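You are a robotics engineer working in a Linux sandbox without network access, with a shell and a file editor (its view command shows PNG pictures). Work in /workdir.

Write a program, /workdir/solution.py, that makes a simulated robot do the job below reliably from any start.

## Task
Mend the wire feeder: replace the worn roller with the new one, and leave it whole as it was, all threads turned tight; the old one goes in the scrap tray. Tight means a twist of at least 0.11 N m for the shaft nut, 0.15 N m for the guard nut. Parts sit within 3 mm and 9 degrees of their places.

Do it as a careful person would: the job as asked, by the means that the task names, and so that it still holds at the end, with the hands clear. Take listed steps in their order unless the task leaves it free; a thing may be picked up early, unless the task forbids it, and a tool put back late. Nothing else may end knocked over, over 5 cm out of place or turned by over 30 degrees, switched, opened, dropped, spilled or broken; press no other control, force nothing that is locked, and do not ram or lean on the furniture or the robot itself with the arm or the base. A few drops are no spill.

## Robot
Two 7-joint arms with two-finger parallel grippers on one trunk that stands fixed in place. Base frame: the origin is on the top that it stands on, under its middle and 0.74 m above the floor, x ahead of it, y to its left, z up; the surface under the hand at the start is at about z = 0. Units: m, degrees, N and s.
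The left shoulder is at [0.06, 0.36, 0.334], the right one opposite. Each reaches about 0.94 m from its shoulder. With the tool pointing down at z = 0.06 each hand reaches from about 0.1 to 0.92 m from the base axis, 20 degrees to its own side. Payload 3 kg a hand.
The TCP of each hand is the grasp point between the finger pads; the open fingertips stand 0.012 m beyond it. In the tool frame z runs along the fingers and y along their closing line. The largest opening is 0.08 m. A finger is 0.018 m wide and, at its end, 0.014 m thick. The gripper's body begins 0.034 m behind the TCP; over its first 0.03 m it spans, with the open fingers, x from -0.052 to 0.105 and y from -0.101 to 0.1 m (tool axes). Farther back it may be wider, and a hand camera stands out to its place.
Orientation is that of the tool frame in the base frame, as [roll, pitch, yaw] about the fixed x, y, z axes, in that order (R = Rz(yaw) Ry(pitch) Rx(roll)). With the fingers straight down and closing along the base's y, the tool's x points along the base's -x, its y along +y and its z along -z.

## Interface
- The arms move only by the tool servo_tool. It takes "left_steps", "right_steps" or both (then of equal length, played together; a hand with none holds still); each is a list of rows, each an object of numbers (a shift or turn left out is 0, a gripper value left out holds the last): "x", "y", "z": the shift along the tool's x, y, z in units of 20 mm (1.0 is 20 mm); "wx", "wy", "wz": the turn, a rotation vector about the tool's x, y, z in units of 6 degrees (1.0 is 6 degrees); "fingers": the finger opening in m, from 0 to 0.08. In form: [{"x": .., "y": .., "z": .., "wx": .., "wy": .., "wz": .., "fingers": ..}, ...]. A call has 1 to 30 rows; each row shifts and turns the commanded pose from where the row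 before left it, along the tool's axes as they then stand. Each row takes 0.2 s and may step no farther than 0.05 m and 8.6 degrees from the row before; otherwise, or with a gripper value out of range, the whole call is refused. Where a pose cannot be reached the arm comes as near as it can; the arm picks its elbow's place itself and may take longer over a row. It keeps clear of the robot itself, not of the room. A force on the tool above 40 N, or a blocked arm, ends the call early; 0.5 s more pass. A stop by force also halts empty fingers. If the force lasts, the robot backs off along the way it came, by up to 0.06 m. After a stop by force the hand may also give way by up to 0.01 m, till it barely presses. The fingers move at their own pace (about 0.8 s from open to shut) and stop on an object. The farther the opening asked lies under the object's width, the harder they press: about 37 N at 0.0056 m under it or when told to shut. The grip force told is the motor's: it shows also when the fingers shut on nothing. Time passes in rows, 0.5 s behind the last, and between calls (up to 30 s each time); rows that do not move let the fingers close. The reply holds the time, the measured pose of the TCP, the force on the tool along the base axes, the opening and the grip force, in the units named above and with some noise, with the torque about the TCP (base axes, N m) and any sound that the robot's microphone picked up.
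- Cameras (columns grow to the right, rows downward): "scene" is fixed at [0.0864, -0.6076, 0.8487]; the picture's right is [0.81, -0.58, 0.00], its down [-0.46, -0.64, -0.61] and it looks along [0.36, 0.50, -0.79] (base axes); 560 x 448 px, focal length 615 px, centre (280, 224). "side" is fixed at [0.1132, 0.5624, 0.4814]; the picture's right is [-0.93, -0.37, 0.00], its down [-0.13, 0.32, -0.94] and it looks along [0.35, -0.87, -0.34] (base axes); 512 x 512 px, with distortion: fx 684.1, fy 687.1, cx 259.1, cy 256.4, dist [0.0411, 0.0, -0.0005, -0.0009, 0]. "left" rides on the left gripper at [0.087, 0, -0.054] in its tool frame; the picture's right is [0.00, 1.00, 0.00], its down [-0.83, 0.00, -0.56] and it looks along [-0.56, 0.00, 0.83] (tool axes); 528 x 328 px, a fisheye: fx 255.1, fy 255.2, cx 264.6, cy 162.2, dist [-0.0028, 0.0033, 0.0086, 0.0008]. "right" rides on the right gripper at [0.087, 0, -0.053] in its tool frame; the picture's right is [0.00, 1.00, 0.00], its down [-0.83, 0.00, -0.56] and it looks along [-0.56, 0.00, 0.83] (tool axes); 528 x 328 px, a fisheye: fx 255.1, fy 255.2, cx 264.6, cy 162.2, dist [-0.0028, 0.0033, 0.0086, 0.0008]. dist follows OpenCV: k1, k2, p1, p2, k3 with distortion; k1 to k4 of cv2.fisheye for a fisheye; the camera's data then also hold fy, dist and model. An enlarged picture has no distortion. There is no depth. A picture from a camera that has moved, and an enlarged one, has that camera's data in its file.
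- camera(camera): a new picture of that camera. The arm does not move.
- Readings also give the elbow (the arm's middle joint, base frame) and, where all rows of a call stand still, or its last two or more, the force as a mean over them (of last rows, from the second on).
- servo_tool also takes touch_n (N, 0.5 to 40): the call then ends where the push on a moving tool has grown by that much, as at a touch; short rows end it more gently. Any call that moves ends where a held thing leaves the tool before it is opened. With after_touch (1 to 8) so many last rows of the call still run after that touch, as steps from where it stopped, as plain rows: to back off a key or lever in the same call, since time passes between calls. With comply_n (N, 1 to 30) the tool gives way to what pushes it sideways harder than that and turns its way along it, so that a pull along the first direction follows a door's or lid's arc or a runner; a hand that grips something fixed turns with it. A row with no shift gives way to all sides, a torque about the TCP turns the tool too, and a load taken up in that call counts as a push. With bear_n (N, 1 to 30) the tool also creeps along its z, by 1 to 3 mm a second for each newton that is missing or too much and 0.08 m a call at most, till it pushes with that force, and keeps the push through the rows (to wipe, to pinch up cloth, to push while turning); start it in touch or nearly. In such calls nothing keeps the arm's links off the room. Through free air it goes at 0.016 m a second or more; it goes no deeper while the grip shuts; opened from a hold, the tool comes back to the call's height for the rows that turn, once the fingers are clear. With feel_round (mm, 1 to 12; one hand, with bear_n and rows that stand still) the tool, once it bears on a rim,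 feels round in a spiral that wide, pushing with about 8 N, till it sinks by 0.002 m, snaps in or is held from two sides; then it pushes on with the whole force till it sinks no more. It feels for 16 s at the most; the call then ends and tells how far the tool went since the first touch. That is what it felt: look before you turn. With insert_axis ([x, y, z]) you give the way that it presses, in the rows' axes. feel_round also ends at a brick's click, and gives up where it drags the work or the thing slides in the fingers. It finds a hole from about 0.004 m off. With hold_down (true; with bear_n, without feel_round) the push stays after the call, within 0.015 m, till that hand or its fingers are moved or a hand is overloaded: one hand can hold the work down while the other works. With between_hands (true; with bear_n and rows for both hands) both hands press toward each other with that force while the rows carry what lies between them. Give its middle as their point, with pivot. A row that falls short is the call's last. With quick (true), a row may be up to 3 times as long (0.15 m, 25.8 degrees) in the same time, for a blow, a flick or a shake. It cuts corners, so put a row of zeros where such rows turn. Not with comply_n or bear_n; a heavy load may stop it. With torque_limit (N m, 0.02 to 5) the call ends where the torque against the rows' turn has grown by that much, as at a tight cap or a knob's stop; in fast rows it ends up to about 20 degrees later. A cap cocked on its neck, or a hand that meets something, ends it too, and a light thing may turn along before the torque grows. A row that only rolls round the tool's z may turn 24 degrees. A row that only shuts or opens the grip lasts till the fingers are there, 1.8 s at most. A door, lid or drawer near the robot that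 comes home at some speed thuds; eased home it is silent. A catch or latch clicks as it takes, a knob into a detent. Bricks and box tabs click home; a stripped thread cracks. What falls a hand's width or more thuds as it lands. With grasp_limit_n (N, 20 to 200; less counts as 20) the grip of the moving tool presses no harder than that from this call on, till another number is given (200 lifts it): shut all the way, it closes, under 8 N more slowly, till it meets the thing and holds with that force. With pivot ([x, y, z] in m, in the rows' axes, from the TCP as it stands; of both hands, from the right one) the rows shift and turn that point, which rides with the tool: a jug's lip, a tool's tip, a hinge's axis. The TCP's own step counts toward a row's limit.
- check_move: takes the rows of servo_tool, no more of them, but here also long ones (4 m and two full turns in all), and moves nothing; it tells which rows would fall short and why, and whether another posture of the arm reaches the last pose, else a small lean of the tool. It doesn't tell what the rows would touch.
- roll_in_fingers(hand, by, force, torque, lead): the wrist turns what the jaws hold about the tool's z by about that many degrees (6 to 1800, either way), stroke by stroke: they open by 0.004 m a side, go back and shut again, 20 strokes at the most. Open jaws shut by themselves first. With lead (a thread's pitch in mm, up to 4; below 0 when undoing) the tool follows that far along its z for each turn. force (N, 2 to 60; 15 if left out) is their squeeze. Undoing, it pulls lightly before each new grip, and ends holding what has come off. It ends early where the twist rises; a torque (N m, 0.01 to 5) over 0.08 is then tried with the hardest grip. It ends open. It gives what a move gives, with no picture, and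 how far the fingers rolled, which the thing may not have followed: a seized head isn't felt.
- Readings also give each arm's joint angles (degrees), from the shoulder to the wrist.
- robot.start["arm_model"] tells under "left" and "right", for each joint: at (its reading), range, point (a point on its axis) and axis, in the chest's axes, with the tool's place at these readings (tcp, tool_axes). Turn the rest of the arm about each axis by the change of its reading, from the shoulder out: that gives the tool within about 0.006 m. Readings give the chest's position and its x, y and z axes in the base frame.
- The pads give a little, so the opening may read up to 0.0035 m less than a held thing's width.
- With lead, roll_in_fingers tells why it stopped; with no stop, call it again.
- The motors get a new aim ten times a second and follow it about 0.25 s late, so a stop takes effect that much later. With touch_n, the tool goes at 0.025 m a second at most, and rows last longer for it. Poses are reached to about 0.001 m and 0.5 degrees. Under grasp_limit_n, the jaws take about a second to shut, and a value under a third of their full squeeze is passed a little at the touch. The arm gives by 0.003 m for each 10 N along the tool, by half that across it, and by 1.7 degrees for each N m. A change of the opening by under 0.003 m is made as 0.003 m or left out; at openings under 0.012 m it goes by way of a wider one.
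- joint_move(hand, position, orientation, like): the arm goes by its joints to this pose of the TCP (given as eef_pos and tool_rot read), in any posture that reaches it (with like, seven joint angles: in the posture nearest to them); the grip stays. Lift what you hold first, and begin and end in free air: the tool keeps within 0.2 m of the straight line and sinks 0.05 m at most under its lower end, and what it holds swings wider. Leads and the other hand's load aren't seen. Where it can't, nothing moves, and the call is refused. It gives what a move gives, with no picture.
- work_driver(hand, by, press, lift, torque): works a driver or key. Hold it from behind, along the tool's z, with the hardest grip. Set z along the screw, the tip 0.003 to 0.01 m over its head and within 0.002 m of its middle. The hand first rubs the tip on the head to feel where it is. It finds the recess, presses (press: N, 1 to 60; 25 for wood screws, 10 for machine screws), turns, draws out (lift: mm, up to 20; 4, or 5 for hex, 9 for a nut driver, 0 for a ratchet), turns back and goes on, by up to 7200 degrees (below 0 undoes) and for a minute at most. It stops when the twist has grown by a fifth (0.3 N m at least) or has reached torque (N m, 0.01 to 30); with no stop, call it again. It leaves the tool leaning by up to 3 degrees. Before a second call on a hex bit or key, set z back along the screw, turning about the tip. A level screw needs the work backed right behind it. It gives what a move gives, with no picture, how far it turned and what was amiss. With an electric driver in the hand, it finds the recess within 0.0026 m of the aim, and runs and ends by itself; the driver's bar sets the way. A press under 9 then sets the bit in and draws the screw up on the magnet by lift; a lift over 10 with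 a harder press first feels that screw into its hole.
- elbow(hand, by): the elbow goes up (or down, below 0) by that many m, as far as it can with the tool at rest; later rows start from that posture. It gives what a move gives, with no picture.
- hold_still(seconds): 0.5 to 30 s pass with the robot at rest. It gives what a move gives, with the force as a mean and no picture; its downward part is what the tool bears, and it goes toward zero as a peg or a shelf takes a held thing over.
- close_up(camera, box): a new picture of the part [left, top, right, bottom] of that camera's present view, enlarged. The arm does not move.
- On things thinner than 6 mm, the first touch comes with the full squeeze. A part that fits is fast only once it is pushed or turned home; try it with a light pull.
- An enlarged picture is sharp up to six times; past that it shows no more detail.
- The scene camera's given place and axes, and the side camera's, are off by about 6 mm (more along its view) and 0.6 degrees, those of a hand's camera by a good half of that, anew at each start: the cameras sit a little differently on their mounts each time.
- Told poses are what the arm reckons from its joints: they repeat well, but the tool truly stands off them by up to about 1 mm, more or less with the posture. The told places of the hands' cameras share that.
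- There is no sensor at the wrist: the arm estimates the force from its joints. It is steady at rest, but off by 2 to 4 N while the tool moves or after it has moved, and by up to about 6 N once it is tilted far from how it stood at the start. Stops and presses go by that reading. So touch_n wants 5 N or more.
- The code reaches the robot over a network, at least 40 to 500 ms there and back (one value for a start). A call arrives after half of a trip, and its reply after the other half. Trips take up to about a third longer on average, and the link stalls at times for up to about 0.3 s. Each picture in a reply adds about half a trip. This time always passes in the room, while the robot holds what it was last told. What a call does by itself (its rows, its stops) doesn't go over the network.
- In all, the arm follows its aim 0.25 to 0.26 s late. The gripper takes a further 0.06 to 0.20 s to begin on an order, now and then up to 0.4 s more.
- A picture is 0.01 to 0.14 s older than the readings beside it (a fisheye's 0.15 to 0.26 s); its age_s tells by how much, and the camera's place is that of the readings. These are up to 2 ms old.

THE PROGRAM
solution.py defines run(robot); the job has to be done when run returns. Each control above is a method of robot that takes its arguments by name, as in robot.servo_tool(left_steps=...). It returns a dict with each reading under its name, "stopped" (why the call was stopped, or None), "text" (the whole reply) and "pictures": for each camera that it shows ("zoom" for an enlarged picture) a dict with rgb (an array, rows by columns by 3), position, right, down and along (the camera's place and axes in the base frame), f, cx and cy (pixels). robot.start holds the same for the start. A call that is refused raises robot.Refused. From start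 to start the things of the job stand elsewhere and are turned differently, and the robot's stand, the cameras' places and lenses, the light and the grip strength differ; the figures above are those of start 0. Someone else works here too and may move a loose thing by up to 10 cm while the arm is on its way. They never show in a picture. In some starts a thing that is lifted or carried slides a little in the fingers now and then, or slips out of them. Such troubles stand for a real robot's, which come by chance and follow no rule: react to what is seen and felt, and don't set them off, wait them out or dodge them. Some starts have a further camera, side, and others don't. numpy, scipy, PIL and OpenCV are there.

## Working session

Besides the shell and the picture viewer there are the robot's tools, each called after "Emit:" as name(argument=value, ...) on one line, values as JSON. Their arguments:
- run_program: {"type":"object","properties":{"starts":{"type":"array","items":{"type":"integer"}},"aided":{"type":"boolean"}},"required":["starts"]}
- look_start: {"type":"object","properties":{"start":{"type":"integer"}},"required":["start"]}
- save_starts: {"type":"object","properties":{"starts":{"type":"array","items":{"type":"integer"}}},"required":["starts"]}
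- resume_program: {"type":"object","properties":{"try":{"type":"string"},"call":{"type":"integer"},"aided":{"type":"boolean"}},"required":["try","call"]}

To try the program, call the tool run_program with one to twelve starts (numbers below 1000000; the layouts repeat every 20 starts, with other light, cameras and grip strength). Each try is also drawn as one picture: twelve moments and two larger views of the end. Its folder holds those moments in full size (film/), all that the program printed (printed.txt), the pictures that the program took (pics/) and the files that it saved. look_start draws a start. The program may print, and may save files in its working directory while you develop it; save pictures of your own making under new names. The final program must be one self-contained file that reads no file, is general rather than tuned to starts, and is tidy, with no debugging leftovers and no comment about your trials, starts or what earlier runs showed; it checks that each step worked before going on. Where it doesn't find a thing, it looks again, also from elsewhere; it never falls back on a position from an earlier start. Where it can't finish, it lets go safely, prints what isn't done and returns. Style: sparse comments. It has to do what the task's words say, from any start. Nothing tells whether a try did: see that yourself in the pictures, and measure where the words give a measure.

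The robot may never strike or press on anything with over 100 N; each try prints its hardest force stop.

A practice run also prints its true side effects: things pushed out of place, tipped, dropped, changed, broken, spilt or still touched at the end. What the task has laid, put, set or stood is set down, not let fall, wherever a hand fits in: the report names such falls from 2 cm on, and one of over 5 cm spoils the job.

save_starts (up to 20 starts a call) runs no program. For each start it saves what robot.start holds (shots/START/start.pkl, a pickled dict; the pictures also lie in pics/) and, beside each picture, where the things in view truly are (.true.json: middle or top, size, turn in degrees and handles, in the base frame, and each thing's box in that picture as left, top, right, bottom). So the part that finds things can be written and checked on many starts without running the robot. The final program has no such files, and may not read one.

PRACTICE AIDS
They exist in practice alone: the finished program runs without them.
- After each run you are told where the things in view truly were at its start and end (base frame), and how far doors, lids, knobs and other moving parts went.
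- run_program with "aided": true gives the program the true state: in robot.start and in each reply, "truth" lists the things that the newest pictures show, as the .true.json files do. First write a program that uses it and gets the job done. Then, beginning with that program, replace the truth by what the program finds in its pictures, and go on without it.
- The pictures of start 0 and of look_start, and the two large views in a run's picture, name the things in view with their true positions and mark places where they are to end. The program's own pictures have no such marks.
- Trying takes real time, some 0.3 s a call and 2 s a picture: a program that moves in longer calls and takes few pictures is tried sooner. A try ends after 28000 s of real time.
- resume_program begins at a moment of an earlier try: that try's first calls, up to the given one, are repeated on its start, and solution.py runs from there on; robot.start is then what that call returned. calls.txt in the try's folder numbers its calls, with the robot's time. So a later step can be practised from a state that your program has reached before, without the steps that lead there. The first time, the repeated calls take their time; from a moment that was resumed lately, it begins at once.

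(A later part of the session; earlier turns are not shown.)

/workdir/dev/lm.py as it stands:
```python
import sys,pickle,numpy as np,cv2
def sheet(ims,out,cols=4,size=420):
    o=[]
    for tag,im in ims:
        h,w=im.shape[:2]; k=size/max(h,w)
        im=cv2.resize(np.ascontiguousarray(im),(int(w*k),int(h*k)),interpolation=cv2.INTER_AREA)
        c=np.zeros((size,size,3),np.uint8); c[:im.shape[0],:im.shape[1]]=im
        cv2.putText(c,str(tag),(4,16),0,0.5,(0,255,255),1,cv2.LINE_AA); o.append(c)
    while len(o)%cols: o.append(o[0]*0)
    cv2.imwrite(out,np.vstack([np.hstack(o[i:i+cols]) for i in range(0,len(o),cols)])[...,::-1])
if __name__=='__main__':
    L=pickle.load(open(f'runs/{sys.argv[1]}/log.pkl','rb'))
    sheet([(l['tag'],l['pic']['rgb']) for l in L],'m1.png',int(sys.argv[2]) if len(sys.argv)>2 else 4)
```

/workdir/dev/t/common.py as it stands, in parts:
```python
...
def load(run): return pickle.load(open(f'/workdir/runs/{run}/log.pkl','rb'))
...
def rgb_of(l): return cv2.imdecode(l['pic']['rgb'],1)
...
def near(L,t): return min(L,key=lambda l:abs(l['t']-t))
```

```bash
cd /workdir; cat dev/g_job.py
```

```text
class Job:
    def __init__(self, robot):
        self.left, self.right = Arm(robot, 'left'), Arm(robot, 'right')
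        self.parts = make_parts()
        self.guard_nut, self.guard, self.yoke, self.shaft_nut, self.collar, self.worn, self.new = self.parts
        self.new.state = 'lost'
        self.room = Room((self.left, self.right), self.parts)
        self.yoke_pose = None

    # Looking

    def overviews(self, arm, shift=(0, 0, 0)):
        views = []
        for p, yaw in OVERVIEWS:
            arm.rise(0.3)
            arm.hover(np.add(p, shift), facing(yaw), fingers=0.08)
            views.append(arm.look())
        return views

    def balance(self, arm, views):
        samples = [view.sample(grid((0.25, -0.1), 0.2, 0.005, 0)) for view in views]
        table = np.median(np.concatenate([rgb[seen] for rgb, seen in samples]), axis=0)
        arm.white = arm.white * table
        for view in views:
            view.rgb /= table

    def survey(self):
        arm, room = self.left, self.room
        for shift in ((0, 0, 0), (0.03, -0.06, 0.05), (0.03, 0.06, 0.05)):
            views = self.overviews(arm, shift)
            self.balance(arm, views)
            score, room.shaft, room.yaw = find_feeder(views)
            if score < 0.25 or not (self.measure_feeder() or self.measure_feeder()):
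                continue
            for view in views:
                view.mount(arm.fix)
            score, room.tray, room.tray_yaw = find_tray(views, WORK, 0.35)
            if score > 0.5:
                break
        else:
            raise Stuck('the feeder and the tray were not both found')
        for part in self.parts[:-1]:
            self.seated(part)
        room.chart(table_map(views))
        self.search(arm, self.new, views)

    def measure_feeder(self):
        arm, room = self.left, self.room
        deck, views = room.on_feeder((*PLATE[0], DECK)), []
        for yaw in (-180, -90, 0):
            R = facing(room.yaw + yaw, 10)
            arm.hover(deck - R @ (EYE + 0.225 * GAZE), R)
            views.append(arm.look(deck, 0.09))
        fit, shaft, yaw, fix = fit_deck(views, room.shaft, room.yaw, arm.fix)
        if fit > 0.4:
            room.shaft, room.yaw, arm.fix = shaft, yaw, fix
        return fit > 0.62

    def seated(self, part):
        part.state, part.p, part.R = 'seated', self.room.on_feeder(part.seat), turn('z', self.room.yaw)

    def inspect(self, arm, part, near, span):
        """Looks for an upright part within span of a place; notes where it is if it's there."""
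        near = at(near, self.room.floor(near))
        view = arm.look(near + UP * part.height / 2, span + part.reach + 0.006)
        yaw = heading(part.R)
        turns = [turn('z', yaw + a) for a in range(-90, 90, 6)] if part.plan else [np.eye(3)]
        score, p, R = match_outline(view, part, near, span, turns, 0.0006)
        if score < 0.55:
            return False
        turns = [turn('z', a) @ R for a in range(-4, 5)] if part.plan else [R]
        score, p, R = match_outline(view, part, p, 0.002, turns, 0.0002)
        if part is self.new:
            score, top, yaw = match_square(view, p + UP * part.height, 0.005)
            p, R = at(top, p[2]), turn('z', yaw)
        if score < 0.6:
            return False
        part.state, part.p, part.R = 'loose', p, R
        return True

    def candidates(self, part, views):
        room = self.room
        others = [o for o in self.parts if o is not part and o.state == 'loose']
        turns = [turn('z', a) for a in range(0, 180, 30)] if part.plan else [np.eye(3)]
        found = []

        def allowed(points):
            ok = (on_map(room.table, points) > 0) & (room.off_feeder(points) > 0.006)
            for p in [o.p for o in others] + [f[1] for f in found]:
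                ok &= apart(points, p) > 0.016
            return ok

        for view in views * 2:
            found.append(match_outline(view, part, at(WORK, 0), 0.42, turns, 0.0015, allowed)[:2])
        return [p for score, p in sorted(found, key=lambda f: -f[0]) if score > 0.25]

    def search(self, arm, part, views=None):
        for shift in ((0, 0, 0), (0.04, -0.08, 0.0), (-0.02, 0.08, 0.0)):
            for p in self.candidates(part, views or self.overviews(arm, shift)):
                if self.overlook(arm, p) and self.inspect(arm, part, p, 0.02):
                    return
            views = None
        raise Stuck(f'the {part.name} was not found')

    def overlook(self, arm, p):
        """Brings the camera over a place, on the side that faces away from the feeder."""
        room = self.room
        options = []
        for yaw in range(-180, 180, 30):
            R = facing(yaw)
            for pitch in (0, 25):
                R = facing(yaw, pitch)
                tcp = at(p - turn('z', yaw) @ [0.0 if pitch == 0 else 0.0, 0, 0], TRAVEL)
                eye = tcp + R @ EYE
                sight = p + UP * 0.01 + np.linspace(0.08, 0.7, 14)[:, None] * (eye - p)
                blocked = room.gap(sight, room.prisms(None)[:len(FITTINGS)]) < 0.012
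                options.append((abs(wrap(yaw - room.yaw + 90)) / 90 + pitch / 10 + 5 * blocked, tcp, R))
        for _, tcp, R in sorted(options, key=lambda o: o[0]):
            if arm.reaches((tcp, R)) and arm.hover(tcp, R, fingers=None if arm.load else 0.08):
                return True
        return False

    # Taking and setting down

    def choose(self, arm, options, skip, limit=25):
        """The best (cost, place, turn, opening) that is clear of the room and in reach."""
        prisms, ranked = self.room.prisms(skip), []
        shapes = {opening: hand_shape(opening) for opening in {o[3] for o in options}}
        for cost, p, R, opening in options:
            strain = abs(arm.wrist_for(p, R) - arm.wrist_middle)
            wrist = apart(p - 0.2 * R[:, 2], arm.base)
            if strain > 158 or not 0.2 < wrist < 0.82:
                continue
            gap = self.room.gap(p + shapes[opening] @ R.T, prisms)
            if gap > 0.001:
                cost += max(0.0, 0.008 - gap) * 500 + ramp(strain, 120, 160) + 3 * ramp(wrist, 0.77, 0.8) + 3 * ramp(wrist, 0.32, 0.27)
                ranked.append((cost, p, R, opening))
        for _, p, R, opening in sorted(ranked, key=lambda o: o[0])[:limit]:
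            if arm.reaches((at(arm.aim_p, max(arm.aim_p[2], TRAVEL)), arm.aim_R), (at(p, TRAVEL), R), (p, R)):
                return p, R, opening
        return None

    def fits_seat(self, part, R_in_tool):
        """Whether a part held like this goes on with the hand's usual turn over the feeder."""
        R = facing(-90) @ R_in_tool
        period = 90 if part is self.new else 180 if part.plan else 1
        return R[2, 2] > 0.995 and abs(wrap(heading(R), period)) < 3

    def grasps(self, part):
        yaw = heading(part.R)
        options = []
        for a in (-90, 90) if part.plan else range(-180, 180, 15):
            for pitch in (0, 12, -12, 24, -24, 36, 48):
                R = facing(yaw + a, pitch)
                p = part.middle() - PINCH * R[:, 2]
                low = p[2] + 0.012 * R[2, 2] - 0.009 * abs(R[2, 0])
                p[2] += max(0.0, self.room.floor(p) + 0.0017 - low)
                cost = abs(pitch) / 12 + abs(wrap(yaw + a - self.room.yaw + 90)) / 180 + 6 * (not self.fits_seat(part, R.T @ part.R))
                options += [(cost, p, R, part.width + 0.014), (cost + 1, p, R, part.width + 0.007)]
        return options

    def close_on(self, arm, part):
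        arm.grip()
        if not arm.holds(part):
            return False
        p = part.p + arm.R[:, 1] * ((arm.p - part.middle()) @ arm.R[:, 1])
        part.offset, part.twist = arm.R.T @ (p - arm.p), arm.R.T @ part.R
        part.state, arm.load = 'held', part
        return True

    def pick(self, arm, part):
        """Takes a loose part, following it if it's moved meanwhile."""
        for _ in range(8):
            if part.state == 'lost':
                self.search(arm, part)
            plan = self.choose(arm, self.grasps(part), part)
            if plan is None:
                raise Stuck(f'the {part.name} is out of reach')
            p, R, opening = plan
            was = part.p
            arm.hover(p, R, fingers=opening)
            for z in (TRAVEL, p[2] + 0.032):
                arm.go(at(p, z), R, step=0.02)
                if not self.inspect(arm, part, part.p, 0.012):
                    arm.rise()
                    arm.wait(3.0)
                    part.state = 'lost'
                    break
                if apart(part.p, was) > 0.0025:
                    break
            else:
                p = p + part.p - was
                arm.go(at(p, p[2] + 0.026), R)
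                if arm.lower(p[2], step=0.005, touch=8) and arm.p[2] < p[2] + 0.002:
                    arm.go(arm.p + UP * 0.001, touch_n=20)
                if arm.p[2] < p[2] + 0.003 and self.close_on(arm, part):
                    arm.rise()
                    return
                arm.grip(opening)
        raise Stuck(f'the {part.name} could not be picked up')

    def set_down(self, arm, part, plan):
        p, R, opening = plan
        if not arm.hover(p, R) or not arm.go(p + UP * 0.012, R, step=0.02):
            return False
        for _ in range(3):
            if not arm.lower(p[2] - 0.006, step=0.001) or arm.p[2] < p[2] + 0.002:
                break
        part.p, part.R = arm.p + arm.R @ part.offset, arm.R @ part.twist
        part.state, part.p[2] = 'loose', self.room.floor(part.p)
        arm.grip(opening)
        arm.rise()
        return True

    def resting(self, part, spot, R):
        """The TCP's place when the held part rests on a spot."""
        turned = R @ part.twist
        return at(spot, self.room.floor(spot) + part.lift(turned)) - R @ part.offset

    def park(self, arm, part):
        pitch = pitch_of(part.twist.T)
        for spot, yaw in self.room.free_spots(arm, part):
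            options = []
            for a in (-90, 90) if part.plan else range(-180, 180, 15):
                R = facing(yaw + a, pitch)
                options.append((abs(wrap(yaw + a - self.room.yaw + 90)) / 180, self.resting(part, spot, R), R, part.width + 0.012))
            plan = self.choose(arm, options, part, 4)
            if plan and self.set_down(arm, part, plan):
                return
        raise Stuck(f'there is no room to set the {part.name} down')

    def find_tray_again(self, arm):
        room = self.room
        for yaw in (0, 70, -70):
            R = facing(arm.easy_yaw(room.tray) + 45 + yaw)
            way = room.tray - at(arm.base, 0)
            p = room.tray + turn('z', heading(R)) @ [0.05, 0, 0.26] if yaw else at(room.tray, 0.26)
            p -= way / np.linalg.norm(way) * max(0.0, apart(p, arm.base) - 0.76)
            arm.hover(p, R)
            score, tray, tray_yaw = find_tray([arm.look()], room.tray, 0.13)
            if score > 0.6:
                room.tray, room.tray_yaw = tray, tray_yaw
                return
        raise Stuck('the tray was not found')

    def scrap(self, arm, part):
        room = self.room
        self.find_tray_again(arm)
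        level = pitch_of(part.twist.T)
        options = []
        for shift in ((0, 0), (0.018, 0), (-0.018, 0), (0.018, 0.012), (-0.018, 0.012), (0.018, -0.012), (-0.018, -0.012)):
            spot = room.tray + turn('z', room.tray_yaw) @ [*shift, 0]
            for yaw in range(0, 360, 15):
                for tilt in (0, 12, -12, 22, -22, 32):
                    R = facing(room.tray_yaw + yaw, level + tilt)
                    options.append((abs(tilt) / 12 + 50 * np.hypot(*shift), self.resting(part, spot, R), R, part.width + 0.008))
        plan = self.choose(arm, options, part)
        if not plan or not self.set_down(arm, part, plan):
            raise Stuck('the tray is out of reach')
        part.state = 'scrapped'

    # Work on the feeder

    def seat_pose(self, part, yaw=None):
        if yaw is None:
            yaw = self.room.yaw + (0 if part is self.yoke else -90)
        return self.room.on_feeder(part.seat) + UP * (part.waist + PINCH), facing(yaw)

    def reach_for(self, arm, part, yaw=None):
        p, R = self.seat_pose(part, yaw)
        p[2] += part.p[2] - part.seat[2]
        if not arm.hover(p, R, fingers=min(part.width + 0.012, 0.08)):
            raise Stuck(f'the {part.name} is out of reach')
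        arm.go(at(p, part.p[2] + part.height + 0.024), R, step=0.02)
        for _ in range(3):
            if not arm.lower(p[2], step=0.005, touch=8):
                return True
        return False

    def lift_off(self, arm, part):
        for _ in range(3):
            if self.reach_for(arm, part) and self.close_on(arm, part):
                self.draw_up(arm, part)
                return
            arm.grip(part.width + 0.014)
        raise Stuck(f'the {part.name} could not be taken off')

    def draw_up(self, arm, part):
        clear = part.tip + 0.006 - (arm.R @ part.offset)[2]
        if not arm.go(at(arm.aim_p, clear), step=0.005):
            raise Stuck(f'the {part.name} does not come free')
        arm.rise()

    def unscrew(self, arm, nut):
        if not self.reach_for(arm, nut, arm.easy_yaw(nut.p) - STROKE / 2):
            raise Stuck(f'the {nut.name} could not be gripped')
        p = arm.aim_p.copy()
        for _ in range(16):
            if not self.close_on(arm, nut):
                raise Stuck(f'the {nut.name} could not be gripped')
            z = arm.p[2]
            arm.aim_p = arm.aim_p + UP * PULL
            arm.roll(-STROKE, [{'z': -PULL / 0.02}])
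            if arm.p[2] > z + 0.7 * PULL and arm.force[2] > -4:
                self.draw_up(arm, nut)
                return
            nut.state, nut.p[2] = 'seated', min(nut.p[2] + STROKE / 360 * LEAD, nut.seat[2] + THREAD)
            arm.grip(nut.width + 0.01)
            arm.go(at(p, nut.p[2] + nut.waist + PINCH), touch_n=20)
            arm.roll(STROKE)
        raise Stuck(f'the {nut.name} does not come off')

    def slide_on(self, arm, part):
        """Lowers the held part over its pin, down to its seat or to the start of its thread."""
        room, rest = self.room, part.seat[2] + (THREAD if part.tight else 0.0)
        R = facing(heading(self.seat_pose(part)[1]))
        goal = at(room.on_feeder(part.seat), rest) - R @ part.offset
        start = goal[2] + part.tip - rest + 0.004
        home = lambda: arm.p[2] < goal[2] + 0.0016
        arm.hover(goal, R)
        for shift in ((0, 0), (0.002, 0), (-0.002, 0)):
            arm.go(at(goal + R @ [*shift, 0], start + 0.01), R, step=0.02)
            arm.go(at(goal + R @ [*shift, 0], start), R)
            for _ in range(3):
                arm.lower(goal[2] - 0.004)
                if not home():
                    arm.servo([{'z': 0.0}] * 5, bear_n=8, feel_round=3)
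                    arm.sync()
                if home():
                    return True
            arm.go(at(arm.aim_p, start), step=0.005)
        return False

    def twist_of(self, arm):
        """Drags the shut jaws round the knurl of a nut that is home; gives the peak torque."""
        torques = []
        for _ in range(24):
            arm.roll(5)
            torques.append(arm.torque[2])
        ripple = np.mean(np.array(torques) * np.exp(1j * np.radians(60 * np.arange(24))))
        return np.mean(torques) + 2 * abs(ripple)

    def screw_down(self, arm, nut):
        top = self.seat_pose(nut)[0]
        start = facing(arm.easy_yaw(top) + STROKE / 2)
        p = arm.aim_p.copy()
        arm.load = None
        arm.roll(wrap(heading(arm.R) - heading(start) + STROKE) % 360, [{'z': 0.1}])
        strokes = int(np.ceil(THREAD / LEAD * 360 / STROKE)) + 1
        for count in (strokes, 2, 2, 2):
            for stroke in range(count + 1):
                arm.grip(nut.width + 0.01)
                p[2] = max(p[2] - STROKE / 360 * LEAD, top[2] - 0.0005)
                arm.roll(-(wrap(heading(start) - heading(arm.aim_R) - 170) + 170))
                arm.go(p, start, touch_n=20)
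                arm.grip()
                if not arm.holds(nut):
                    nut.state = 'lost'
                    raise Slipped(nut)
                if stroke < count:
                    arm.roll(STROKE)
            if self.twist_of(arm) > nut.tight:
                break
        else:
            raise Stuck(f'the {nut.name} does not get tight')
        arm.grip(nut.width + 0.012)
        arm.rise()

    def top_of(self, arm, part):
        p, R = self.seat_pose(part)
        z = part.seat[2] + part.height
        arm.hover(p, R, fingers=0.0)
        arm.go(at(p, z + 0.022), R, step=0.02)
        arm.lower(z + 0.006, step=0.001)
        height = arm.p[2] - 0.012
        arm.rise()
        return height

    def persist(self, step, part):
        """Does a step, and goes on with it from where the part lands if it slips."""
        for _ in range(6):
            try:
                return step(part)
            except Slipped:
                self.recover(part)
        raise Stuck(f'the {part.name} keeps slipping')

    def remove(self, part):
        arm = self.left
        if part.state == 'seated':
            (self.unscrew if part.tight else self.lift_off)(arm, part)
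        elif part is self.worn or self.room.floor(part.p) > 0:
            self.pick(arm, part)
        if part is self.worn:
            self.scrap(arm, part)
        elif arm.load:
            self.park(arm, part)

    def fit(self, part):
        arm = self.left
        for _ in range(5):
            if part.state == 'seated':
                self.reach_for(arm, part)
                break
            self.pick(arm, part)
            if self.fits_seat(part, part.twist) and self.slide_on(arm, part):
                break
            self.park(arm, part)
        else:
            raise Stuck(f'the {part.name} does not go on')
        if part.tight:
            self.screw_down(arm, part)
            if abs(self.top_of(arm, part) - part.seat[2] - part.height) > 0.002:
                raise Stuck(f'the {part.name} is not home')
        else:
            arm.grip(part.width + 0.01)
            arm.rise()
        self.seated(part)

    def stand_by(self, arm):
        arm.rise(0.2)
        arm.go(at(arm.aim_p * 0.5 + np.array(REST[arm.side]) * 0.5, max(arm.aim_p[2], 0.32)))
        arm.go(REST[arm.side])

    def come_in(self, arm, p):
        arm.go(at(p * 0.5 + arm.aim_p * 0.5, 0.32))
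        arm.go(at(p, 0.22))

    def remove_yoke(self, part):
        self.stand_by(self.left)
        self.come_in(self.right, self.yoke.p)
        self.lift_off(self.right, self.yoke)
        self.stand_by(self.right)

    def fit_yoke(self, part):
        arm = self.right
        if part.state == 'seated':
            return
        self.stand_by(self.left)
        self.come_in(arm, self.room.on_feeder(part.seat))
        if not self.slide_on(arm, part):
            raise Stuck('the yoke does not go on')
        arm.grip(0.08)
        self.seated(part)
        self.stand_by(arm)

    def work(self):
        self.right.rise(0.36)
        self.stand_by(self.right)
        self.survey()
        for part in (self.guard_nut, self.guard, self.yoke, self.shaft_nut, self.collar, self.worn):
            self.persist(self.remove_yoke if part is self.yoke else self.remove, part)
        for part in (self.new, self.collar, self.shaft_nut, self.yoke, self.guard, self.guard_nut):
            self.persist(self.fit_yoke if part is self.yoke else self.fit, part)
        self.stand_by(self.left)


def run(robot):
    job = Job(robot)
    try:
        job.work()
    except (Stuck, Slipped) as trouble:
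        print('Not done:', trouble)
```

```bash
cd /workdir; cat dev/z_dbg.py dev/t/common.py
```

```text
# ---- development logging
import pickle, traceback, time as _time
_f = open('log.txt', 'w')
LOG, TRUTH, NOW, DEPTH = [], {}, [0.0], [0]
TRUE_NAME = {'guard': 'roller guard', 'yoke': 'pressure yoke', 'collar': 'shaft collar'}
np.set_printoptions(precision=4, suppress=True, linewidth=250)
def P(*a): print('%6.1f' % NOW[0], ' ' * DEPTH[0], *a, file=_f, flush=True)
def mm(v): return (np.asarray(v) * 1000).round(1)
class Spy:
    def __init__(self, robot): self._r = robot; self.start = robot.start; self.Refused = robot.Refused; self.n = 0; self.upd(robot.start)
    def fill(self):
        for side in ('left', 'right'): self.start['pictures'].setdefault(side, dict(f=255.1, cx=264.6, cy=162.2, rgb=np.zeros((328, 528, 3))))
        return self
    def upd(self, r):
        NOW[0] = r.get('time', NOW[0])
        for t in r.get('truth') or []:
            t['c'] = np.array(t.get('centre', t.get('top'))); t['t'] = NOW[0]; TRUTH[t['name']] = t
    def __getattr__(self, name):
        def call(**kw):
            self.n += 1
            r = getattr(self._r, name)(**kw); self.upd(r)
            if name == 'check_move':
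                if 'short' in r['text']: P('   no reach:', r['text'][29:110])
            elif r.get('stopped') and ('as much as was asked' not in r['stopped']): P('   #%d' % self.n, name, 'STOP', r['stopped'][:150])
            return r
        return call
def tr(part):
    t = TRUTH.get(TRUE_NAME.get(part.name, part.name))
    return 'true %s y%s t%s' % (mm(t['c']).astype(int), t['yaw'], t.get('tilt')) if t else 'true ?'
def brief(a):
    if isinstance(a, Part): return a.name
    if isinstance(a, Arm): return a.side[0].upper()
    if isinstance(a, np.ndarray): return 'y%.0f/p%.0f' % (heading(a), pitch_of(a)) if a.ndim == 2 else str(mm(a))
    if isinstance(a, tuple): return '(' + ' '.join(map(brief, a)) + ')'
    if isinstance(a, list): return '[%d]' % len(a)
    if isinstance(a, float): return '%.4f' % a
    return str(a)
def spy(cls, name, enter=False):
    f = getattr(cls, name)
    def g(self, *a, **k):
        if enter: P('>', name, *map(brief, a), '#%d' % SPY.n)
        DEPTH[0] += 1
        try: r = f(self, *a, **k)
        finally: DEPTH[0] -= 1
        arm = next((x for x in (self, *a) if isinstance(x, Arm)), None); part = next((x for x in a if isinstance(x, Part)), None)
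        if not enter or r is not None:
            P(name, *([] if enter else map(brief, a)), '->', brief(r), *(['| tcp', mm(arm.p), 'F', arm.force, 'w', arm.width] if arm and name not in ('choose', 'inspect') else []), *(['| est', mm(part.p), '%.0f' % heading(part.R), tr(part)] if part and part.p is not None and name != 'choose' else []))
        return r
    setattr(cls, name, g)
for n in ('remove', 'fit', 'remove_yoke', 'fit_yoke', 'search', 'pick', 'slide_on', 'unscrew', 'screw_down', 'scrap', 'park'): spy(Job, n, True)
for n in ('measure_feeder', 'inspect', 'choose', 'close_on', 'set_down', 'twist_of', 'top_of', 'draw_up'): spy(Job, n)
spy(Arm, 'lower'); spy(Arm, 'swing_to')
_look = Arm.look
def look(self, *a):
    v = _look(self, *a)
    pic = dict(v.pic); pic['rgb'] = cv2.imencode('.jpg', pic['rgb'], [1, 95])[1]
    LOG.append(dict(t=NOW[0], n=SPY.n, pic=pic, R=self.R.copy(), p=self.p.copy(), w=self.width, fix=self.fix.copy(), white=self.white.copy(), side=self.side, args=a, truth={k: dict(t) for k, t in TRUTH.items()}))
    return v
Arm.look = look
_roll = Arm.roll
def roll(self, by, first=()):
    z = self.p[2]; _roll(self, by, first)
    if abs(by) > 100 and self.width < 0.027: P('roll %d dz %.1f' % (by, (self.p[2] - z) * 1e3), mm(self.p), 'F', self.force, 'Tz', self.torque[2], 'w', self.width, self.q.round().astype(int), *[tr(p) for p in (JOB.guard_nut, JOB.shaft_nut) if apart(JOB.room.on_feeder(p.seat), self.p) < 0.01])
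Arm.roll = roll
def recover(self, part):
    P('SLIP', part.name, mm(part.p)); print('slip', part.name, end='; ')
    if part is self.yoke: self.stand_by(self.right)
    self.left.rise(); self.left.wait(2.0); self.overviews(self.left); P(tr(part))
    t = TRUTH[TRUE_NAME.get(part.name, part.name)]; c = t['c']
    for yaw in (-180, -90, 0):
        self.left.hover(at(c, 0.17), facing(yaw)); self.left.look(c, 0.05)
    seat = self.room.on_feeder(part.seat); up = t['foot_top_z'][0] - seat[2]
    P('LANDED', part.name, tr(part), 'from seat', mm(c - seat))
    if apart(c, seat) < 0.003 and t['tilt'] < 5 and up < 0.008: self.seated(part); part.p[2] += up
    elif t['tilt'] < 5 and c[2] < 0.02: part.state = 'lost'
    else: raise Stuck('odd landing')
Job.recover = recover
def run(robot):
    global SPY, JOB
    SPY = Spy(robot).fill(); JOB = Job(SPY)
    try:
        JOB.work(); print('DONE', end='')
    except Exception as e:
        P(traceback.format_exc()); print('FAIL', repr(e), end='')
    finally:
        P('end', mm(JOB.room.shaft) if JOB.room.shaft is not None else None, JOB.room.yaw); pickle.dump(LOG, open('log.pkl', 'wb'))
import sys,pickle,glob,numpy as np,cv2
sys.path.insert(0,'/workdir/dev')
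from lm import sheet
np.set_printoptions(precision=4,suppress=True,linewidth=200)
def load(run): return pickle.load(open(f'/workdir/runs/{run}/log.pkl','rb'))
def truth(L):
    T={}
    for l in L:
        for t in l.get('truth') or []: T.setdefault(t['name'],t)
    return T
ST=[1,2,3,4,9,11,12,13,15,16,18,19]
def src(*n): return ''.join(open(f'/workdir/dev/{k}.py').read() for k in n)
def rgb_of(l): return cv2.imdecode(l['pic']['rgb'],1)
def view_of(l,View):
    pic=dict(l['pic']); pic['rgb']=rgb_of(l); return View(pic,l['R'],l['w'],l['fix'],l['white'])
def near(L,t): return min(L,key=lambda l:abs(l['t']-t))
```

View /workdir/start0/pics/000_scene.png

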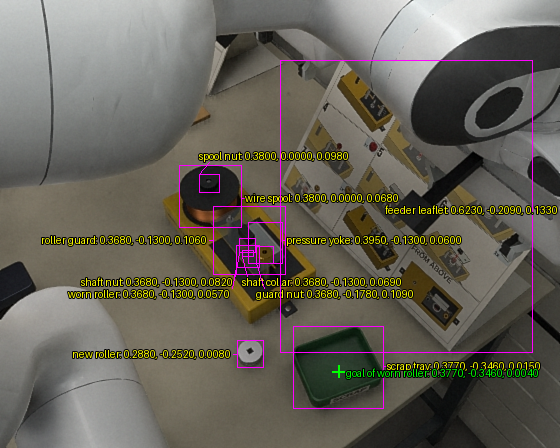

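```bash
cd /workdir; ls runs; cat runs/026_start12/log.txt | cut -c1-200 | grep -v "roll " | head -70; cat dev/x_yoke.py; cat dev/lm.py
```

```text
002_start0
003_start0
004_start0
005_start0
006_start0
007_start0
008_start0
009_start0
010_start1
010_start10
010_start11
010_start13
010_start14
010_start2
010_start3
010_start5
010_start6
010_start7
010_start8
010_start9
011_start1
011_start10
011_start11
011_start13
011_start14
011_start15
011_start17
011_start3
011_start30
011_start5
011_start50
011_start8
012_start0
013_start0
014_start0
015_start0
016_start0
017_start0
018_start0
019_start0
020_start0
021_start0
022_start0
023_start1
023_start11
023_start12
023_start13
023_start15
023_start16
023_start18
023_start19
023_start2
023_start3
023_start4
023_start9
024_start0
025_start4
025_start5
026_start1
026_start12
026_start15
026_start2
026_start4
026_start9
027_start12
028_start12
  28.1  measure_feeder -> True
  28.1  > search L new roller [3] #21
  35.8   inspect L new roller [437.  -97.5   0. ] 0.0200 -> True | est [434.8 -98.7   0. ] 57 true [435 -98   8] y-123.0 t0
  35.8  > remove guard nut #25
  35.8   > unscrew L guard nut #25
  42.8    lower 0.1188 -> False | tcp [ 317.3 -177.8  118.8] F [1.2 1.1 0.3] w 0.0356
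  43.8    close_on L guard nut -> True | tcp [ 317.9 -177.2  118.7] F [1.5 2.  1.2] w 0.0241 | est [ 317.6 -178.1   99. ] -0 true [ 318 -178  109] y-90.0 t0
  52.5    close_on L guard nut -> True | tcp [ 317.9 -177.6  119.7] F [ 0.8 -0.6  2.7] w 0.0241 | est [ 317.6 -178.1   99.7] -0 true [ 318 -178  109] y150.0 t0
  61.0    close_on L guard nut -> True | tcp [ 318.3 -178.   120.1] F [ 0.4 -0.6  0.7] w 0.0241 | est [ 317.6 -178.1  100.3] -0 true [ 318 -178  110] y30.0 t0
  69.4    close_on L guard nut -> True | tcp [ 318.  -177.3  121.9] F [ 1.5 -1.   1.5] w 0.0241 | est [ 317.6 -178.1  101. ] -0 true [ 318 -178  110] y-89.0 t0
  78.1    close_on L guard nut -> True | tcp [ 318.2 -177.6  121.4] F [0.9 1.3 0.7] w 0.0241 | est [ 317.6 -178.1  101.7] -0 true [ 318 -178  111] y151.0 t0
  86.7    close_on L guard nut -> True | tcp [ 318.  -177.5  122.4] F [2.6 0.  0.3] w 0.0241 | est [ 317.6 -178.1  102.3] -0 true [ 318 -178  112] y31.0 t0
  95.3    close_on L guard nut -> True | tcp [ 318.1 -177.6  123.2] F [ 0.9 -0.1  0.6] w 0.0241 | est [ 317.6 -178.1  103. ] -0 true [ 318 -178  112] y-88.0 t0
 103.9    close_on L guard nut -> True | tcp [ 317.8 -177.4  124. ] F [ 1.8 -0.3  0.9] w 0.0241 | est [ 317.6 -178.1  103.7] -0 true [ 318 -178  113] y152.0 t0
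 112.3    close_on L guard nut -> True | tcp [ 318.1 -177.4  125.2] F [0.9 0.6 0.2] w 0.0238 | est [ 317.6 -178.1  104.3] -0 true [ 318 -178  114] y33.0 t0
 117.0    draw_up L guard nut -> None | tcp [ 317.5 -177.8  170.1] F [ 1.  -0.6 -0.2] w 0.0238 | est [ 317.6 -178.1  104.3] -0 true [ 317 -178  159] y-87.0 t0
 117.0   > park L guard nut #72
 117.0    choose L [24] guard nut 4 -> ([ 210.2 -114.1   20.9] y-30/p-0 0.0355)
 124.5     lower 0.0149 -> True | tcp [ 210.5 -114.4   20.9] F [-0.4 -0.9  1.5] w 0.0238
 127.6    set_down L guard nut ([ 210.2 -114.1   20.9] y-30/p-0 0.0355) -> True | tcp [ 210.9 -114.3  169.5] F [ 0.3 -0.3  0. ] w 0.0358 | est [ 210.4 -114.3    0. ] -161 true [ 210 -114   10] y-127.0
 127.6  > remove guard #78
 132.4   lower 0.1160 -> False | tcp [ 317.6 -130.   116.6] F [-0.4 -1.7  0.7] w 0.0249
 133.4   close_on L guard -> True | tcp [ 317.6 -130.1  116.6] F [-0.7 -1.3  1. ] w 0.0134 | est [ 317.8 -130.1   95. ] -0 true [ 318 -130  106] y-90.0 t0
 136.0   draw_up L guard -> None | tcp [ 317.5 -129.4  169.8] F [-0.1 -0.5 -0.6] w 0.0134 | est [ 317.8 -130.1   95. ] -0 true [ 317 -129  159] y-90.0 t0
 136.0   > park L guard #84
 136.0    choose L [2] guard 4 -> None
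 136.0    choose L [2] guard 4 -> None
 136.0    choose L [2] guard 4 -> None
 136.0    choose L [2] guard 4 -> None
 136.0    choose L [2] guard 4 -> None
 136.0    choose L [2] guard 4 -> None
 136.0    choose L [2] guard 4 -> ([178.  -42.   21.6] y-0/p-0 0.0253)
 144.7     lower 0.0156 -> True | tcp [178.2 -42.5  21.5] F [-1.1 -0.3  0.8] w 0.0134
 147.8    set_down L guard ([178.  -42.   21.6] y-0/p-0 0.0253) -> True | tcp [177.9 -42.  170.6] F [ 1.  -1.5  1.6] w 0.0252 | est [178.1 -42.5   0. ] 90 true [178 -43  11] y0.0 t0
 147.8  > remove_yoke yoke #90
 158.6   swing_to [ 344.8 -130.1  170. ] y-0/p0 -> True | tcp [ 344.7 -130.1  170.2] F [-1.5 -1.3  0.2] w 0.0801
 161.5   lower 0.0800 -> False | tcp [ 345.  -130.9   80.3] F [-1.  -1.  -0.7] w 0.0801
 163.2   close_on R yoke -> True | tcp [ 344.9 -130.6   80.3] F [-0.8 -0.8 -0.8] w 0.0694 | est [ 344.8 -130.1   45. ] -0 true [ 345 -130   60] y-90.0 t0
 164.9       #102 servo_tool STOP stopped in row 5 (right hand): the held thing left the tool; the commanded pose is now the measured one
 164.9  SLIP yoke [ 345.  -129.9   69.3]
 185.2  true [ 345 -130   60] y-90.0 t0
 194.3  swing_to [ 345. -130.  170.] y-90/p0 -> True | tcp [ 344.6 -130.1  170.1] F [-0.4 -1.   0.6] w 0.0798
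 199.6  LANDED yoke true [ 345 -130   60] y-90.0 t0 from seat [ 0.2  0.1 15. ]
 199.6  > remove_yoke yoke #126
 210.1   swing_to [ 344.8 -130.1  170. ] y-0/p0 -> True | tcp [ 345.  -130.8  170.3] F [-0.8 -1.3  0.2] w 0.0801
 213.0   lower 0.0800 -> False | tcp [ 344.2 -131.    79.9] F [-1.5 -1.3 -0.5] w 0.0801
 214.7   close_on R yoke -> True | tcp [ 344.2 -130.7   79.9] F [-0.8 -0.8 -0.1] w 0.0694 | est [ 344.8 -130.1   45. ] -0 true [ 345 -130   60] y-90.0 t0
 216.3       #138 servo_tool STOP stopped in row 5 (right hand): the held thing left the tool; the commanded pose is now the measured one
 216.3  SLIP yoke [ 344.8 -130.2   69.3]
 237.3  true [ 345 -130   60] y-90.0 t0
 250.2  swing_to [ 345. -130.  170.] y0/p0 -> True | tcp [ 344.4 -129.5  170.2] F [ 2.1 -0.9 -1.2] w 0.0798
 251.2  LANDED yoke true [ 345 -130   60] y-90.0 t0 from seat [ 0.2  0.1 15. ]
 251.2  > remove_yoke yoke #162
 261.8   swing_to [ 344.8 -130.1  170. ] y-0/p0 -> True | tcp [ 344.7 -130.2  169.8] F [-0.3 -0.6 -0.6] w 0.0795
 264.5   lower 0.0800 -> False | tcp [ 344.7 -130.8   79.7] F [-0.4 -1.4  1.2] w 0.0795
 266.2   close_on R yoke -> True | tcp [ 344.5 -130.5   79.7] F [ 0.7 -0.7  0.5] w 0.0694 | est [ 344.8 -130.1   45. ] -0 true [ 345 -130   60] y-90.0 t0
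 267.9       #174 servo_tool STOP stopped in row 5 (right hand): the held thing left the tool; the commanded pose is now the measured one
 267.9  SLIP yoke [ 345.4 -130.3   68.6]
 287.4  true [ 344 -130   60] y-90.0 t2
 298.6  LANDED yoke true [ 344 -130   60] y-90.0 t2 from seat [-0.8  0.1 15. ]
 298.6  > remove_yoke yoke #196
 309.2   swing_to [ 344.8 -130.1  170. ] y-0/p0 -> True | tcp [ 344.2 -129.7  170. ] F [ 0.1 -0.9  1.5] w 0.0801
 312.1   lower 0.0790 -> False | tcp [ 344.9 -130.7   79.3] F [-0.4 -1.2  1.3] w 0.0801
 313.6   close_on R yoke -> True | tcp [ 345.1 -130.4   79.4] F [-1.4 -1.3  1.2] w 0.0694 | est [ 344.8 -130.1   44. ] -0 true [ 344 -130   60] y-90.0 t2
 315.3       #208 servo_tool STOP stopped in row 6 (right hand): the held thing left the tool; the commanded pose is now the measured one
 315.3  SLIP yoke [ 345.1 -130.9   69.3]
 334.1  swing_to [330.   0. 330.] y-90/p0 -> True | tcp [330.   -0.1 330.2] F [-0.2 -0.2  1.1] w 0.0798
 339.3  true [ 345 -130   60] y-90.0 t0
 350.3  LANDED yoke true [ 345 -130   60] y-90.0 t0 from seat [ 0.2  0.1 15. ]
 350.3  > remove_yoke yoke #232
def run(robot):
    global SPY, JOB
    SPY = Spy(robot).fill(); JOB = Job(SPY); A = JOB.right
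    A.grip(0.08)
    for dx, z in ((0.027, 0.080), (0.034, 0.080), (0.020, 0.080), (0.031, 0.076), (0.027, 0.076), (0.034, 0.076)):
        A.go([0.318 + dx, -0.13, z + 0.015], facing(0)); A.lower(z, 0.003, 10); A.grip(); out = []
        for k in range(12):
            A.go(A.aim_p + UP * 0.002, touch_n=30); SPY.camera(camera='right') if k % 4 == 3 else 0
            t = TRUTH['pressure yoke']; out.append('%.0f/%.0f/%d,%d' % (A.p[2] * 1e3, A.force[2], t['c'][2] * 1e3, t['tilt']))
            if A.width < 0.06: break
        P(dx, z, A.width, out)
        if A.width > 0.06: A.lower(z - 0.003, 0.002, 8); P('down', mm(A.p))
        A.grip(0.08); A.go(at(A.p, 0.11))
    for pitch in (40,):
        R = facing(0, pitch)
import sys,pickle,numpy as np,cv2
def sheet(ims,out,cols=4,size=420):
    o=[]
    for tag,im in ims:
        h,w=im.shape[:2]; k=size/max(h,w)
        im=cv2.resize(np.ascontiguousarray(im),(int(w*k),int(h*k)),interpolation=cv2.INTER_AREA)
        c=np.zeros((size,size,3),np.uint8); c[:im.shape[0],:im.shape[1]]=im
        cv2.putText(c,str(tag),(4,16),0,0.5,(0,255,255),1,cv2.LINE_AA); o.append(c)
    while len(o)%cols: o.append(o[0]*0)
    cv2.imwrite(out,np.vstack([np.hstack(o[i:i+cols]) for i in range(0,len(o),cols)])[...,::-1])
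if __name__=='__main__':
    L=pickle.load(open(f'runs/{sys.argv[1]}/log.pkl','rb'))
    sheet([(l['tag'],l['pic']['rgb']) for l in L],'m1.png',int(sys.argv[2]) if len(sys.argv)>2 else 4)
```

```bash
cd /workdir; ls shots | head -30; ls shots/0 2>/dev/null; ls runs/002_start0 runs/002_start0/pics runs/003_start0/pics | head -60; cat start0/pics/000_scene.json
```

```text
0
1
10
11
12
13
14
15
16
17
18
19
2
3
4
5
6
7
8
9
pics
start.pkl
runs/002_start0:
calls.txt
film
film.png
pics
printed.txt
solution.py

runs/002_start0/pics:
000_left.json
000_left.png
000_right.json
000_right.png
000_scene.json
000_scene.png
000_side.json
000_side.png
003_right.json
003_right.png
006_right.json
006_right.png
007_zoom.json
007_zoom.png
009_right.json
009_right.png
010_zoom.json
010_zoom.png
011_zoom.json
011_zoom.png
012_zoom.json
012_zoom.png
013_zoom.json
013_zoom.png
014_zoom.json
014_zoom.png
015_zoom.json
015_zoom.png
016_zoom.json
016_zoom.png

runs/003_start0/pics:
000_left.json
000_left.png
000_right.json
000_right.png
000_scene.json
000_scene.png
000_side.json
000_side.png
003_right.json
003_right.png
006_right.json
006_right.png
007_zoom.json
007_zoom.png
008_zoom.json
008_zoom.png
009_zoom.json
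009_zoom.png
010_zoom.json
{"position": [0.0864, -0.6076, 0.8487], "right": [0.8139, -0.581, 0.0], "down": [-0.459, -0.6429, -0.6132], "along": [0.3563, 0.4991, -0.7899], "f": 615.4, "cx": 280.0, "cy": 224.0, "age_s": 0.091}
```

```bash
cd /workdir; python3 -c "
import sys; sys.path.insert(0,'dev')
from lm import sheet
import cv2,glob
fs=sorted(glob.glob('runs/002_start0/pics/*zoom.png'))+sorted(glob.glob('runs/003_start0/pics/*zoom.png'))
sheet([(f[5:8]+f[-13:-9],cv2.imread(f)[...,::-1]) for f in fs],'m1.png',6,200)
print(len(fs))"
```

```text
20
```

View /workdir/m1.png

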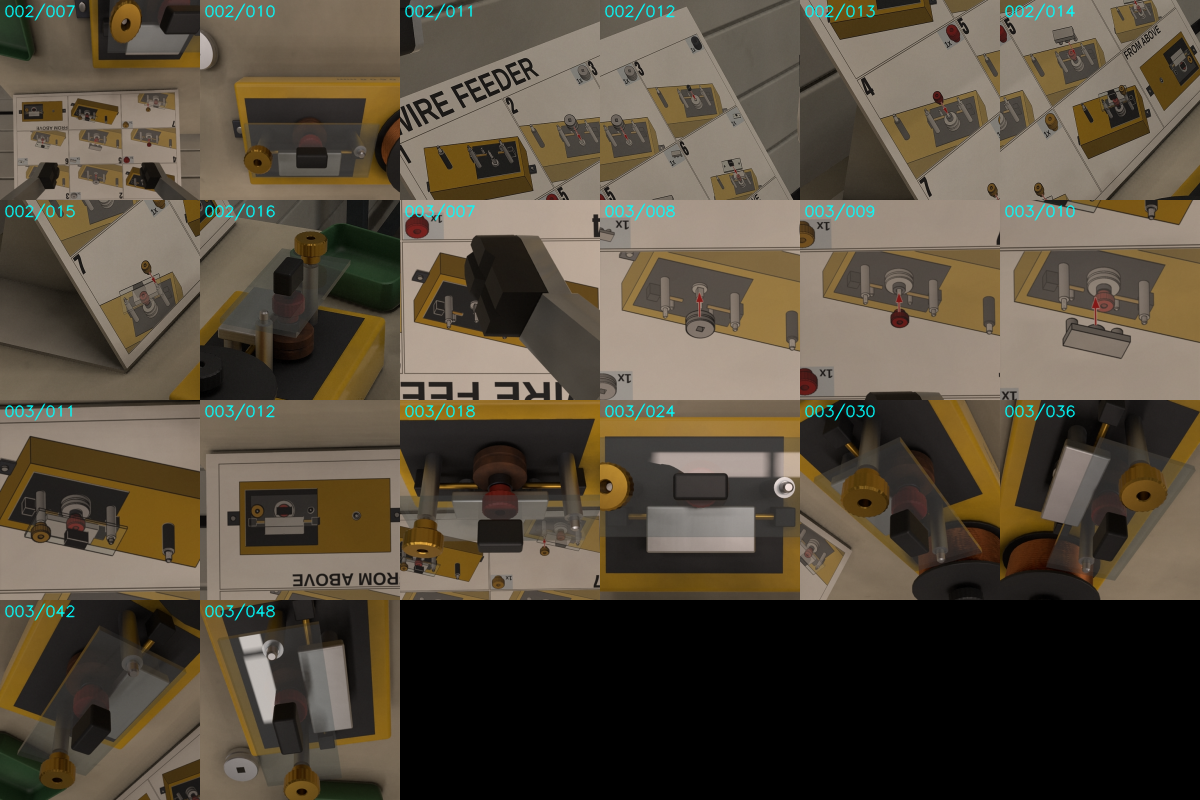

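```bash
cd /workdir; for r in 025_start4 026_start4 026_start15 026_start1 026_start9; do echo $r; grep -n "inspect" runs/$r/log.txt | cut -c1-170 | head -8; done; cat runs/028_start12/log.txt | cut -c1-220 | grep -v lower
```

```text
025_start4
3:  36.6   inspect L new roller [ 450.5 -154.5    0. ] 0.0200 -> False
4:  40.4   inspect L new roller [ 471.5 -204.     0. ] 0.0200 -> True | est [ 468.5 -202.8    0. ] 81 true [ 468 -202    8] y-10.0 t0
026_start4
3:  37.2   inspect L new roller [ 450.5 -154.5    0. ] 0.0200 -> False
4:  41.0   inspect L new roller [ 471.5 -205.5    0. ] 0.0200 -> True | est [ 468.7 -202.7    0. ] 81 true [ 468 -202    8] y-10.0 t0
104: 404.5    inspect L new roller [ 468.7 -202.7    0. ] 0.0120 -> True | est [ 468.5 -202.3    0. ] 81 true [ 468 -202    8] y-10.0 t0
105: 408.0    inspect L new roller [ 468.5 -202.3    0. ] 0.0120 -> False | est [ 468.5 -202.3    0. ] 81 true [ 468 -202    8] y-10.0 t0
107: 438.0     inspect L new roller [ 471.5 -204.     0. ] 0.0200 -> True | est [ 468.5 -202.6    0. ] 81 true [ 468 -202    8] y-10.0 t0
109: 444.2    inspect L new roller [ 468.5 -202.6    0. ] 0.0120 -> True | est [ 468.3 -202.2    0. ] 81 true [ 468 -202    8] y-10.0 t0
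110: 447.5    inspect L new roller [ 468.3 -202.2    0. ] 0.0120 -> False | est [ 468.3 -202.2    0. ] 81 true [ 468 -202    8] y-10.0 t0
112: 477.4     inspect L new roller [ 470.  -202.5    0. ] 0.0200 -> True | est [ 468.8 -202.7    0. ] 81 true [ 468 -202    8] y-10.0 t0
026_start15
4:  37.2   inspect L new roller [ 200. -249.    0.] 0.0200 -> True | est [ 202.2 -248.     0. ] 86 true [ 202 -248    8] y86.0 t0
140: 594.4    inspect L new roller [ 202.2 -248.     0. ] 0.0120 -> True | est [ 202.4 -248.2    0. ] 86 true [ 202 -248    8] y86.0 t0
141: 597.5    inspect L new roller [ 202.4 -248.2    0. ] 0.0120 -> False | est [ 202.4 -248.2    0. ] 86 true [ 202 -248    8] y86.0 t0
144: 625.9     inspect L new roller [ 200. -249.    0.] 0.0200 -> True | est [ 202.6 -248.2    0. ] 86 true [ 202 -248    8] y86.0 t0
146: 629.7    inspect L new roller [ 202.6 -248.2    0. ] 0.0120 -> True | est [ 202.2 -248.2    0. ] 86 true [ 202 -248    8] y86.0 t0
147: 632.8    inspect L new roller [ 202.2 -248.2    0. ] 0.0120 -> False | est [ 202.2 -248.2    0. ] 86 true [ 202 -248    8] y86.0 t0
150: 661.4     inspect L new roller [ 201.5 -249.     0. ] 0.0200 -> True | est [ 202.5 -248.     0. ] 86 true [ 202 -248    8] y86.0 t0
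152: 665.4    inspect L new roller [ 202.5 -248.     0. ] 0.0120 -> True | est [ 202.3 -248.2    0. ] 86 true [ 202 -248    8] y86.0 t0
026_start1
3:  34.9   inspect L new roller [ 207.5 -198.     0. ] 0.0200 -> True | est [ 208.3 -195.8    0. ] 68 true [ 208 -195    8] y-112.0 t0
026_start9
3:  37.2   inspect L new roller [ 296. -378.    0.] 0.0200 -> True | est [ 298.6 -374.2    0. ] 83 true [ 299 -373    8] y-8.0 t0
 175.6  0.027 0.08 0.0694 ['82/-1/62,0', '84/-1/64,0', '86/-1/66,0', '88/-3/68,0', '90/-3/70,0', '92/-1/72,0', '94/-2/74,0', '96/-2/76,0', '98/-2/78,0', '100/-2/80,0', '101/-1/82,0', '104/-2/84,0']
 177.4  down [ 344.8 -129.6   96.3]
 192.8  0.034 0.08 0.0694 ['82/-2/62,0', '84/-2/64,0', '86/-3/66,0', '87/-2/68,0', '90/-1/70,0', '91/-3/72,0', '94/-3/74,0', '95/-2/76,0', '97/-2/78,0', '100/-2/80,0', '102/-1/82,0', '104/0/84,0']
 196.4  down [ 352.5 -130.3   79.8]
 211.3  0.02 0.08 0.0694 ['82/0/61,0', '84/-0/63,0', '86/-0/66,0', '88/-1/67,0', '90/-1/70,0', '92/-1/71,0', '94/-2/74,0', '96/-2/75,0', '98/-2/78,0', '100/-1/79,0', '102/-0/81,0', '104/-1/83,0']
 214.9  down [ 338.7 -130.3   80.5]
 230.9     #81 servo_tool STOP stopped in row 1 (right hand): the held thing left the tool; the commanded pose is now the measured one
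 230.9  0.031 0.076 0.0 ['78/-1/62,0', '80/-2/63,0', '81/-3/65,0', '82/-11/66,2', '82/-19/66,2', '83/-24/66,4', '84/-27/67,6', '85/-28/67,6', '87/-28/67,7', '90/-27/67,7', '94/-18/67,7', '100/0/60,0']
 246.8  0.027 0.076 0.0694 ['78/-0/62,0', '80/-1/64,0', '82/-1/66,0', '84/-1/68,0', '86/-1/70,0', '88/-1/72,0', '90/-1/74,0', '92/-1/77,0', '95/-0/79,0', '96/-1/80,0', '98/-2/82,0', '100/-2/84,0']
 250.5  down [ 345.2 -130.4   76.1]
 266.0  0.034 0.076 0.0694 ['78/-2/62,0', '80/-2/64,0', '82/-1/66,0', '84/-0/68,0', '86/-1/70,0', '88/-2/72,0', '90/-2/74,0', '92/-2/76,0', '94/-1/78,0', '96/-0/80,0', '98/-1/82,0', '100/-2/84,0']
 269.5  down [ 352.1 -129.9   76.2]
```

```bash
cd /workdir; cat > dev/t/v6.py <<'E'
from common import *
ims=[]
for run,ts in (('026_start4',(404.5,408.0)),('026_start15',(594.4,597.5))):
    L=load(run)
    for t in ts: l=near(L,t); ims.append((run[4:]+' %d'%l['t'],rgb_of(l)))
sheet(ims,'/workdir/m1.png',4,300)
E
cd dev/t; python3 v6.py
```

```text
(no output)
```

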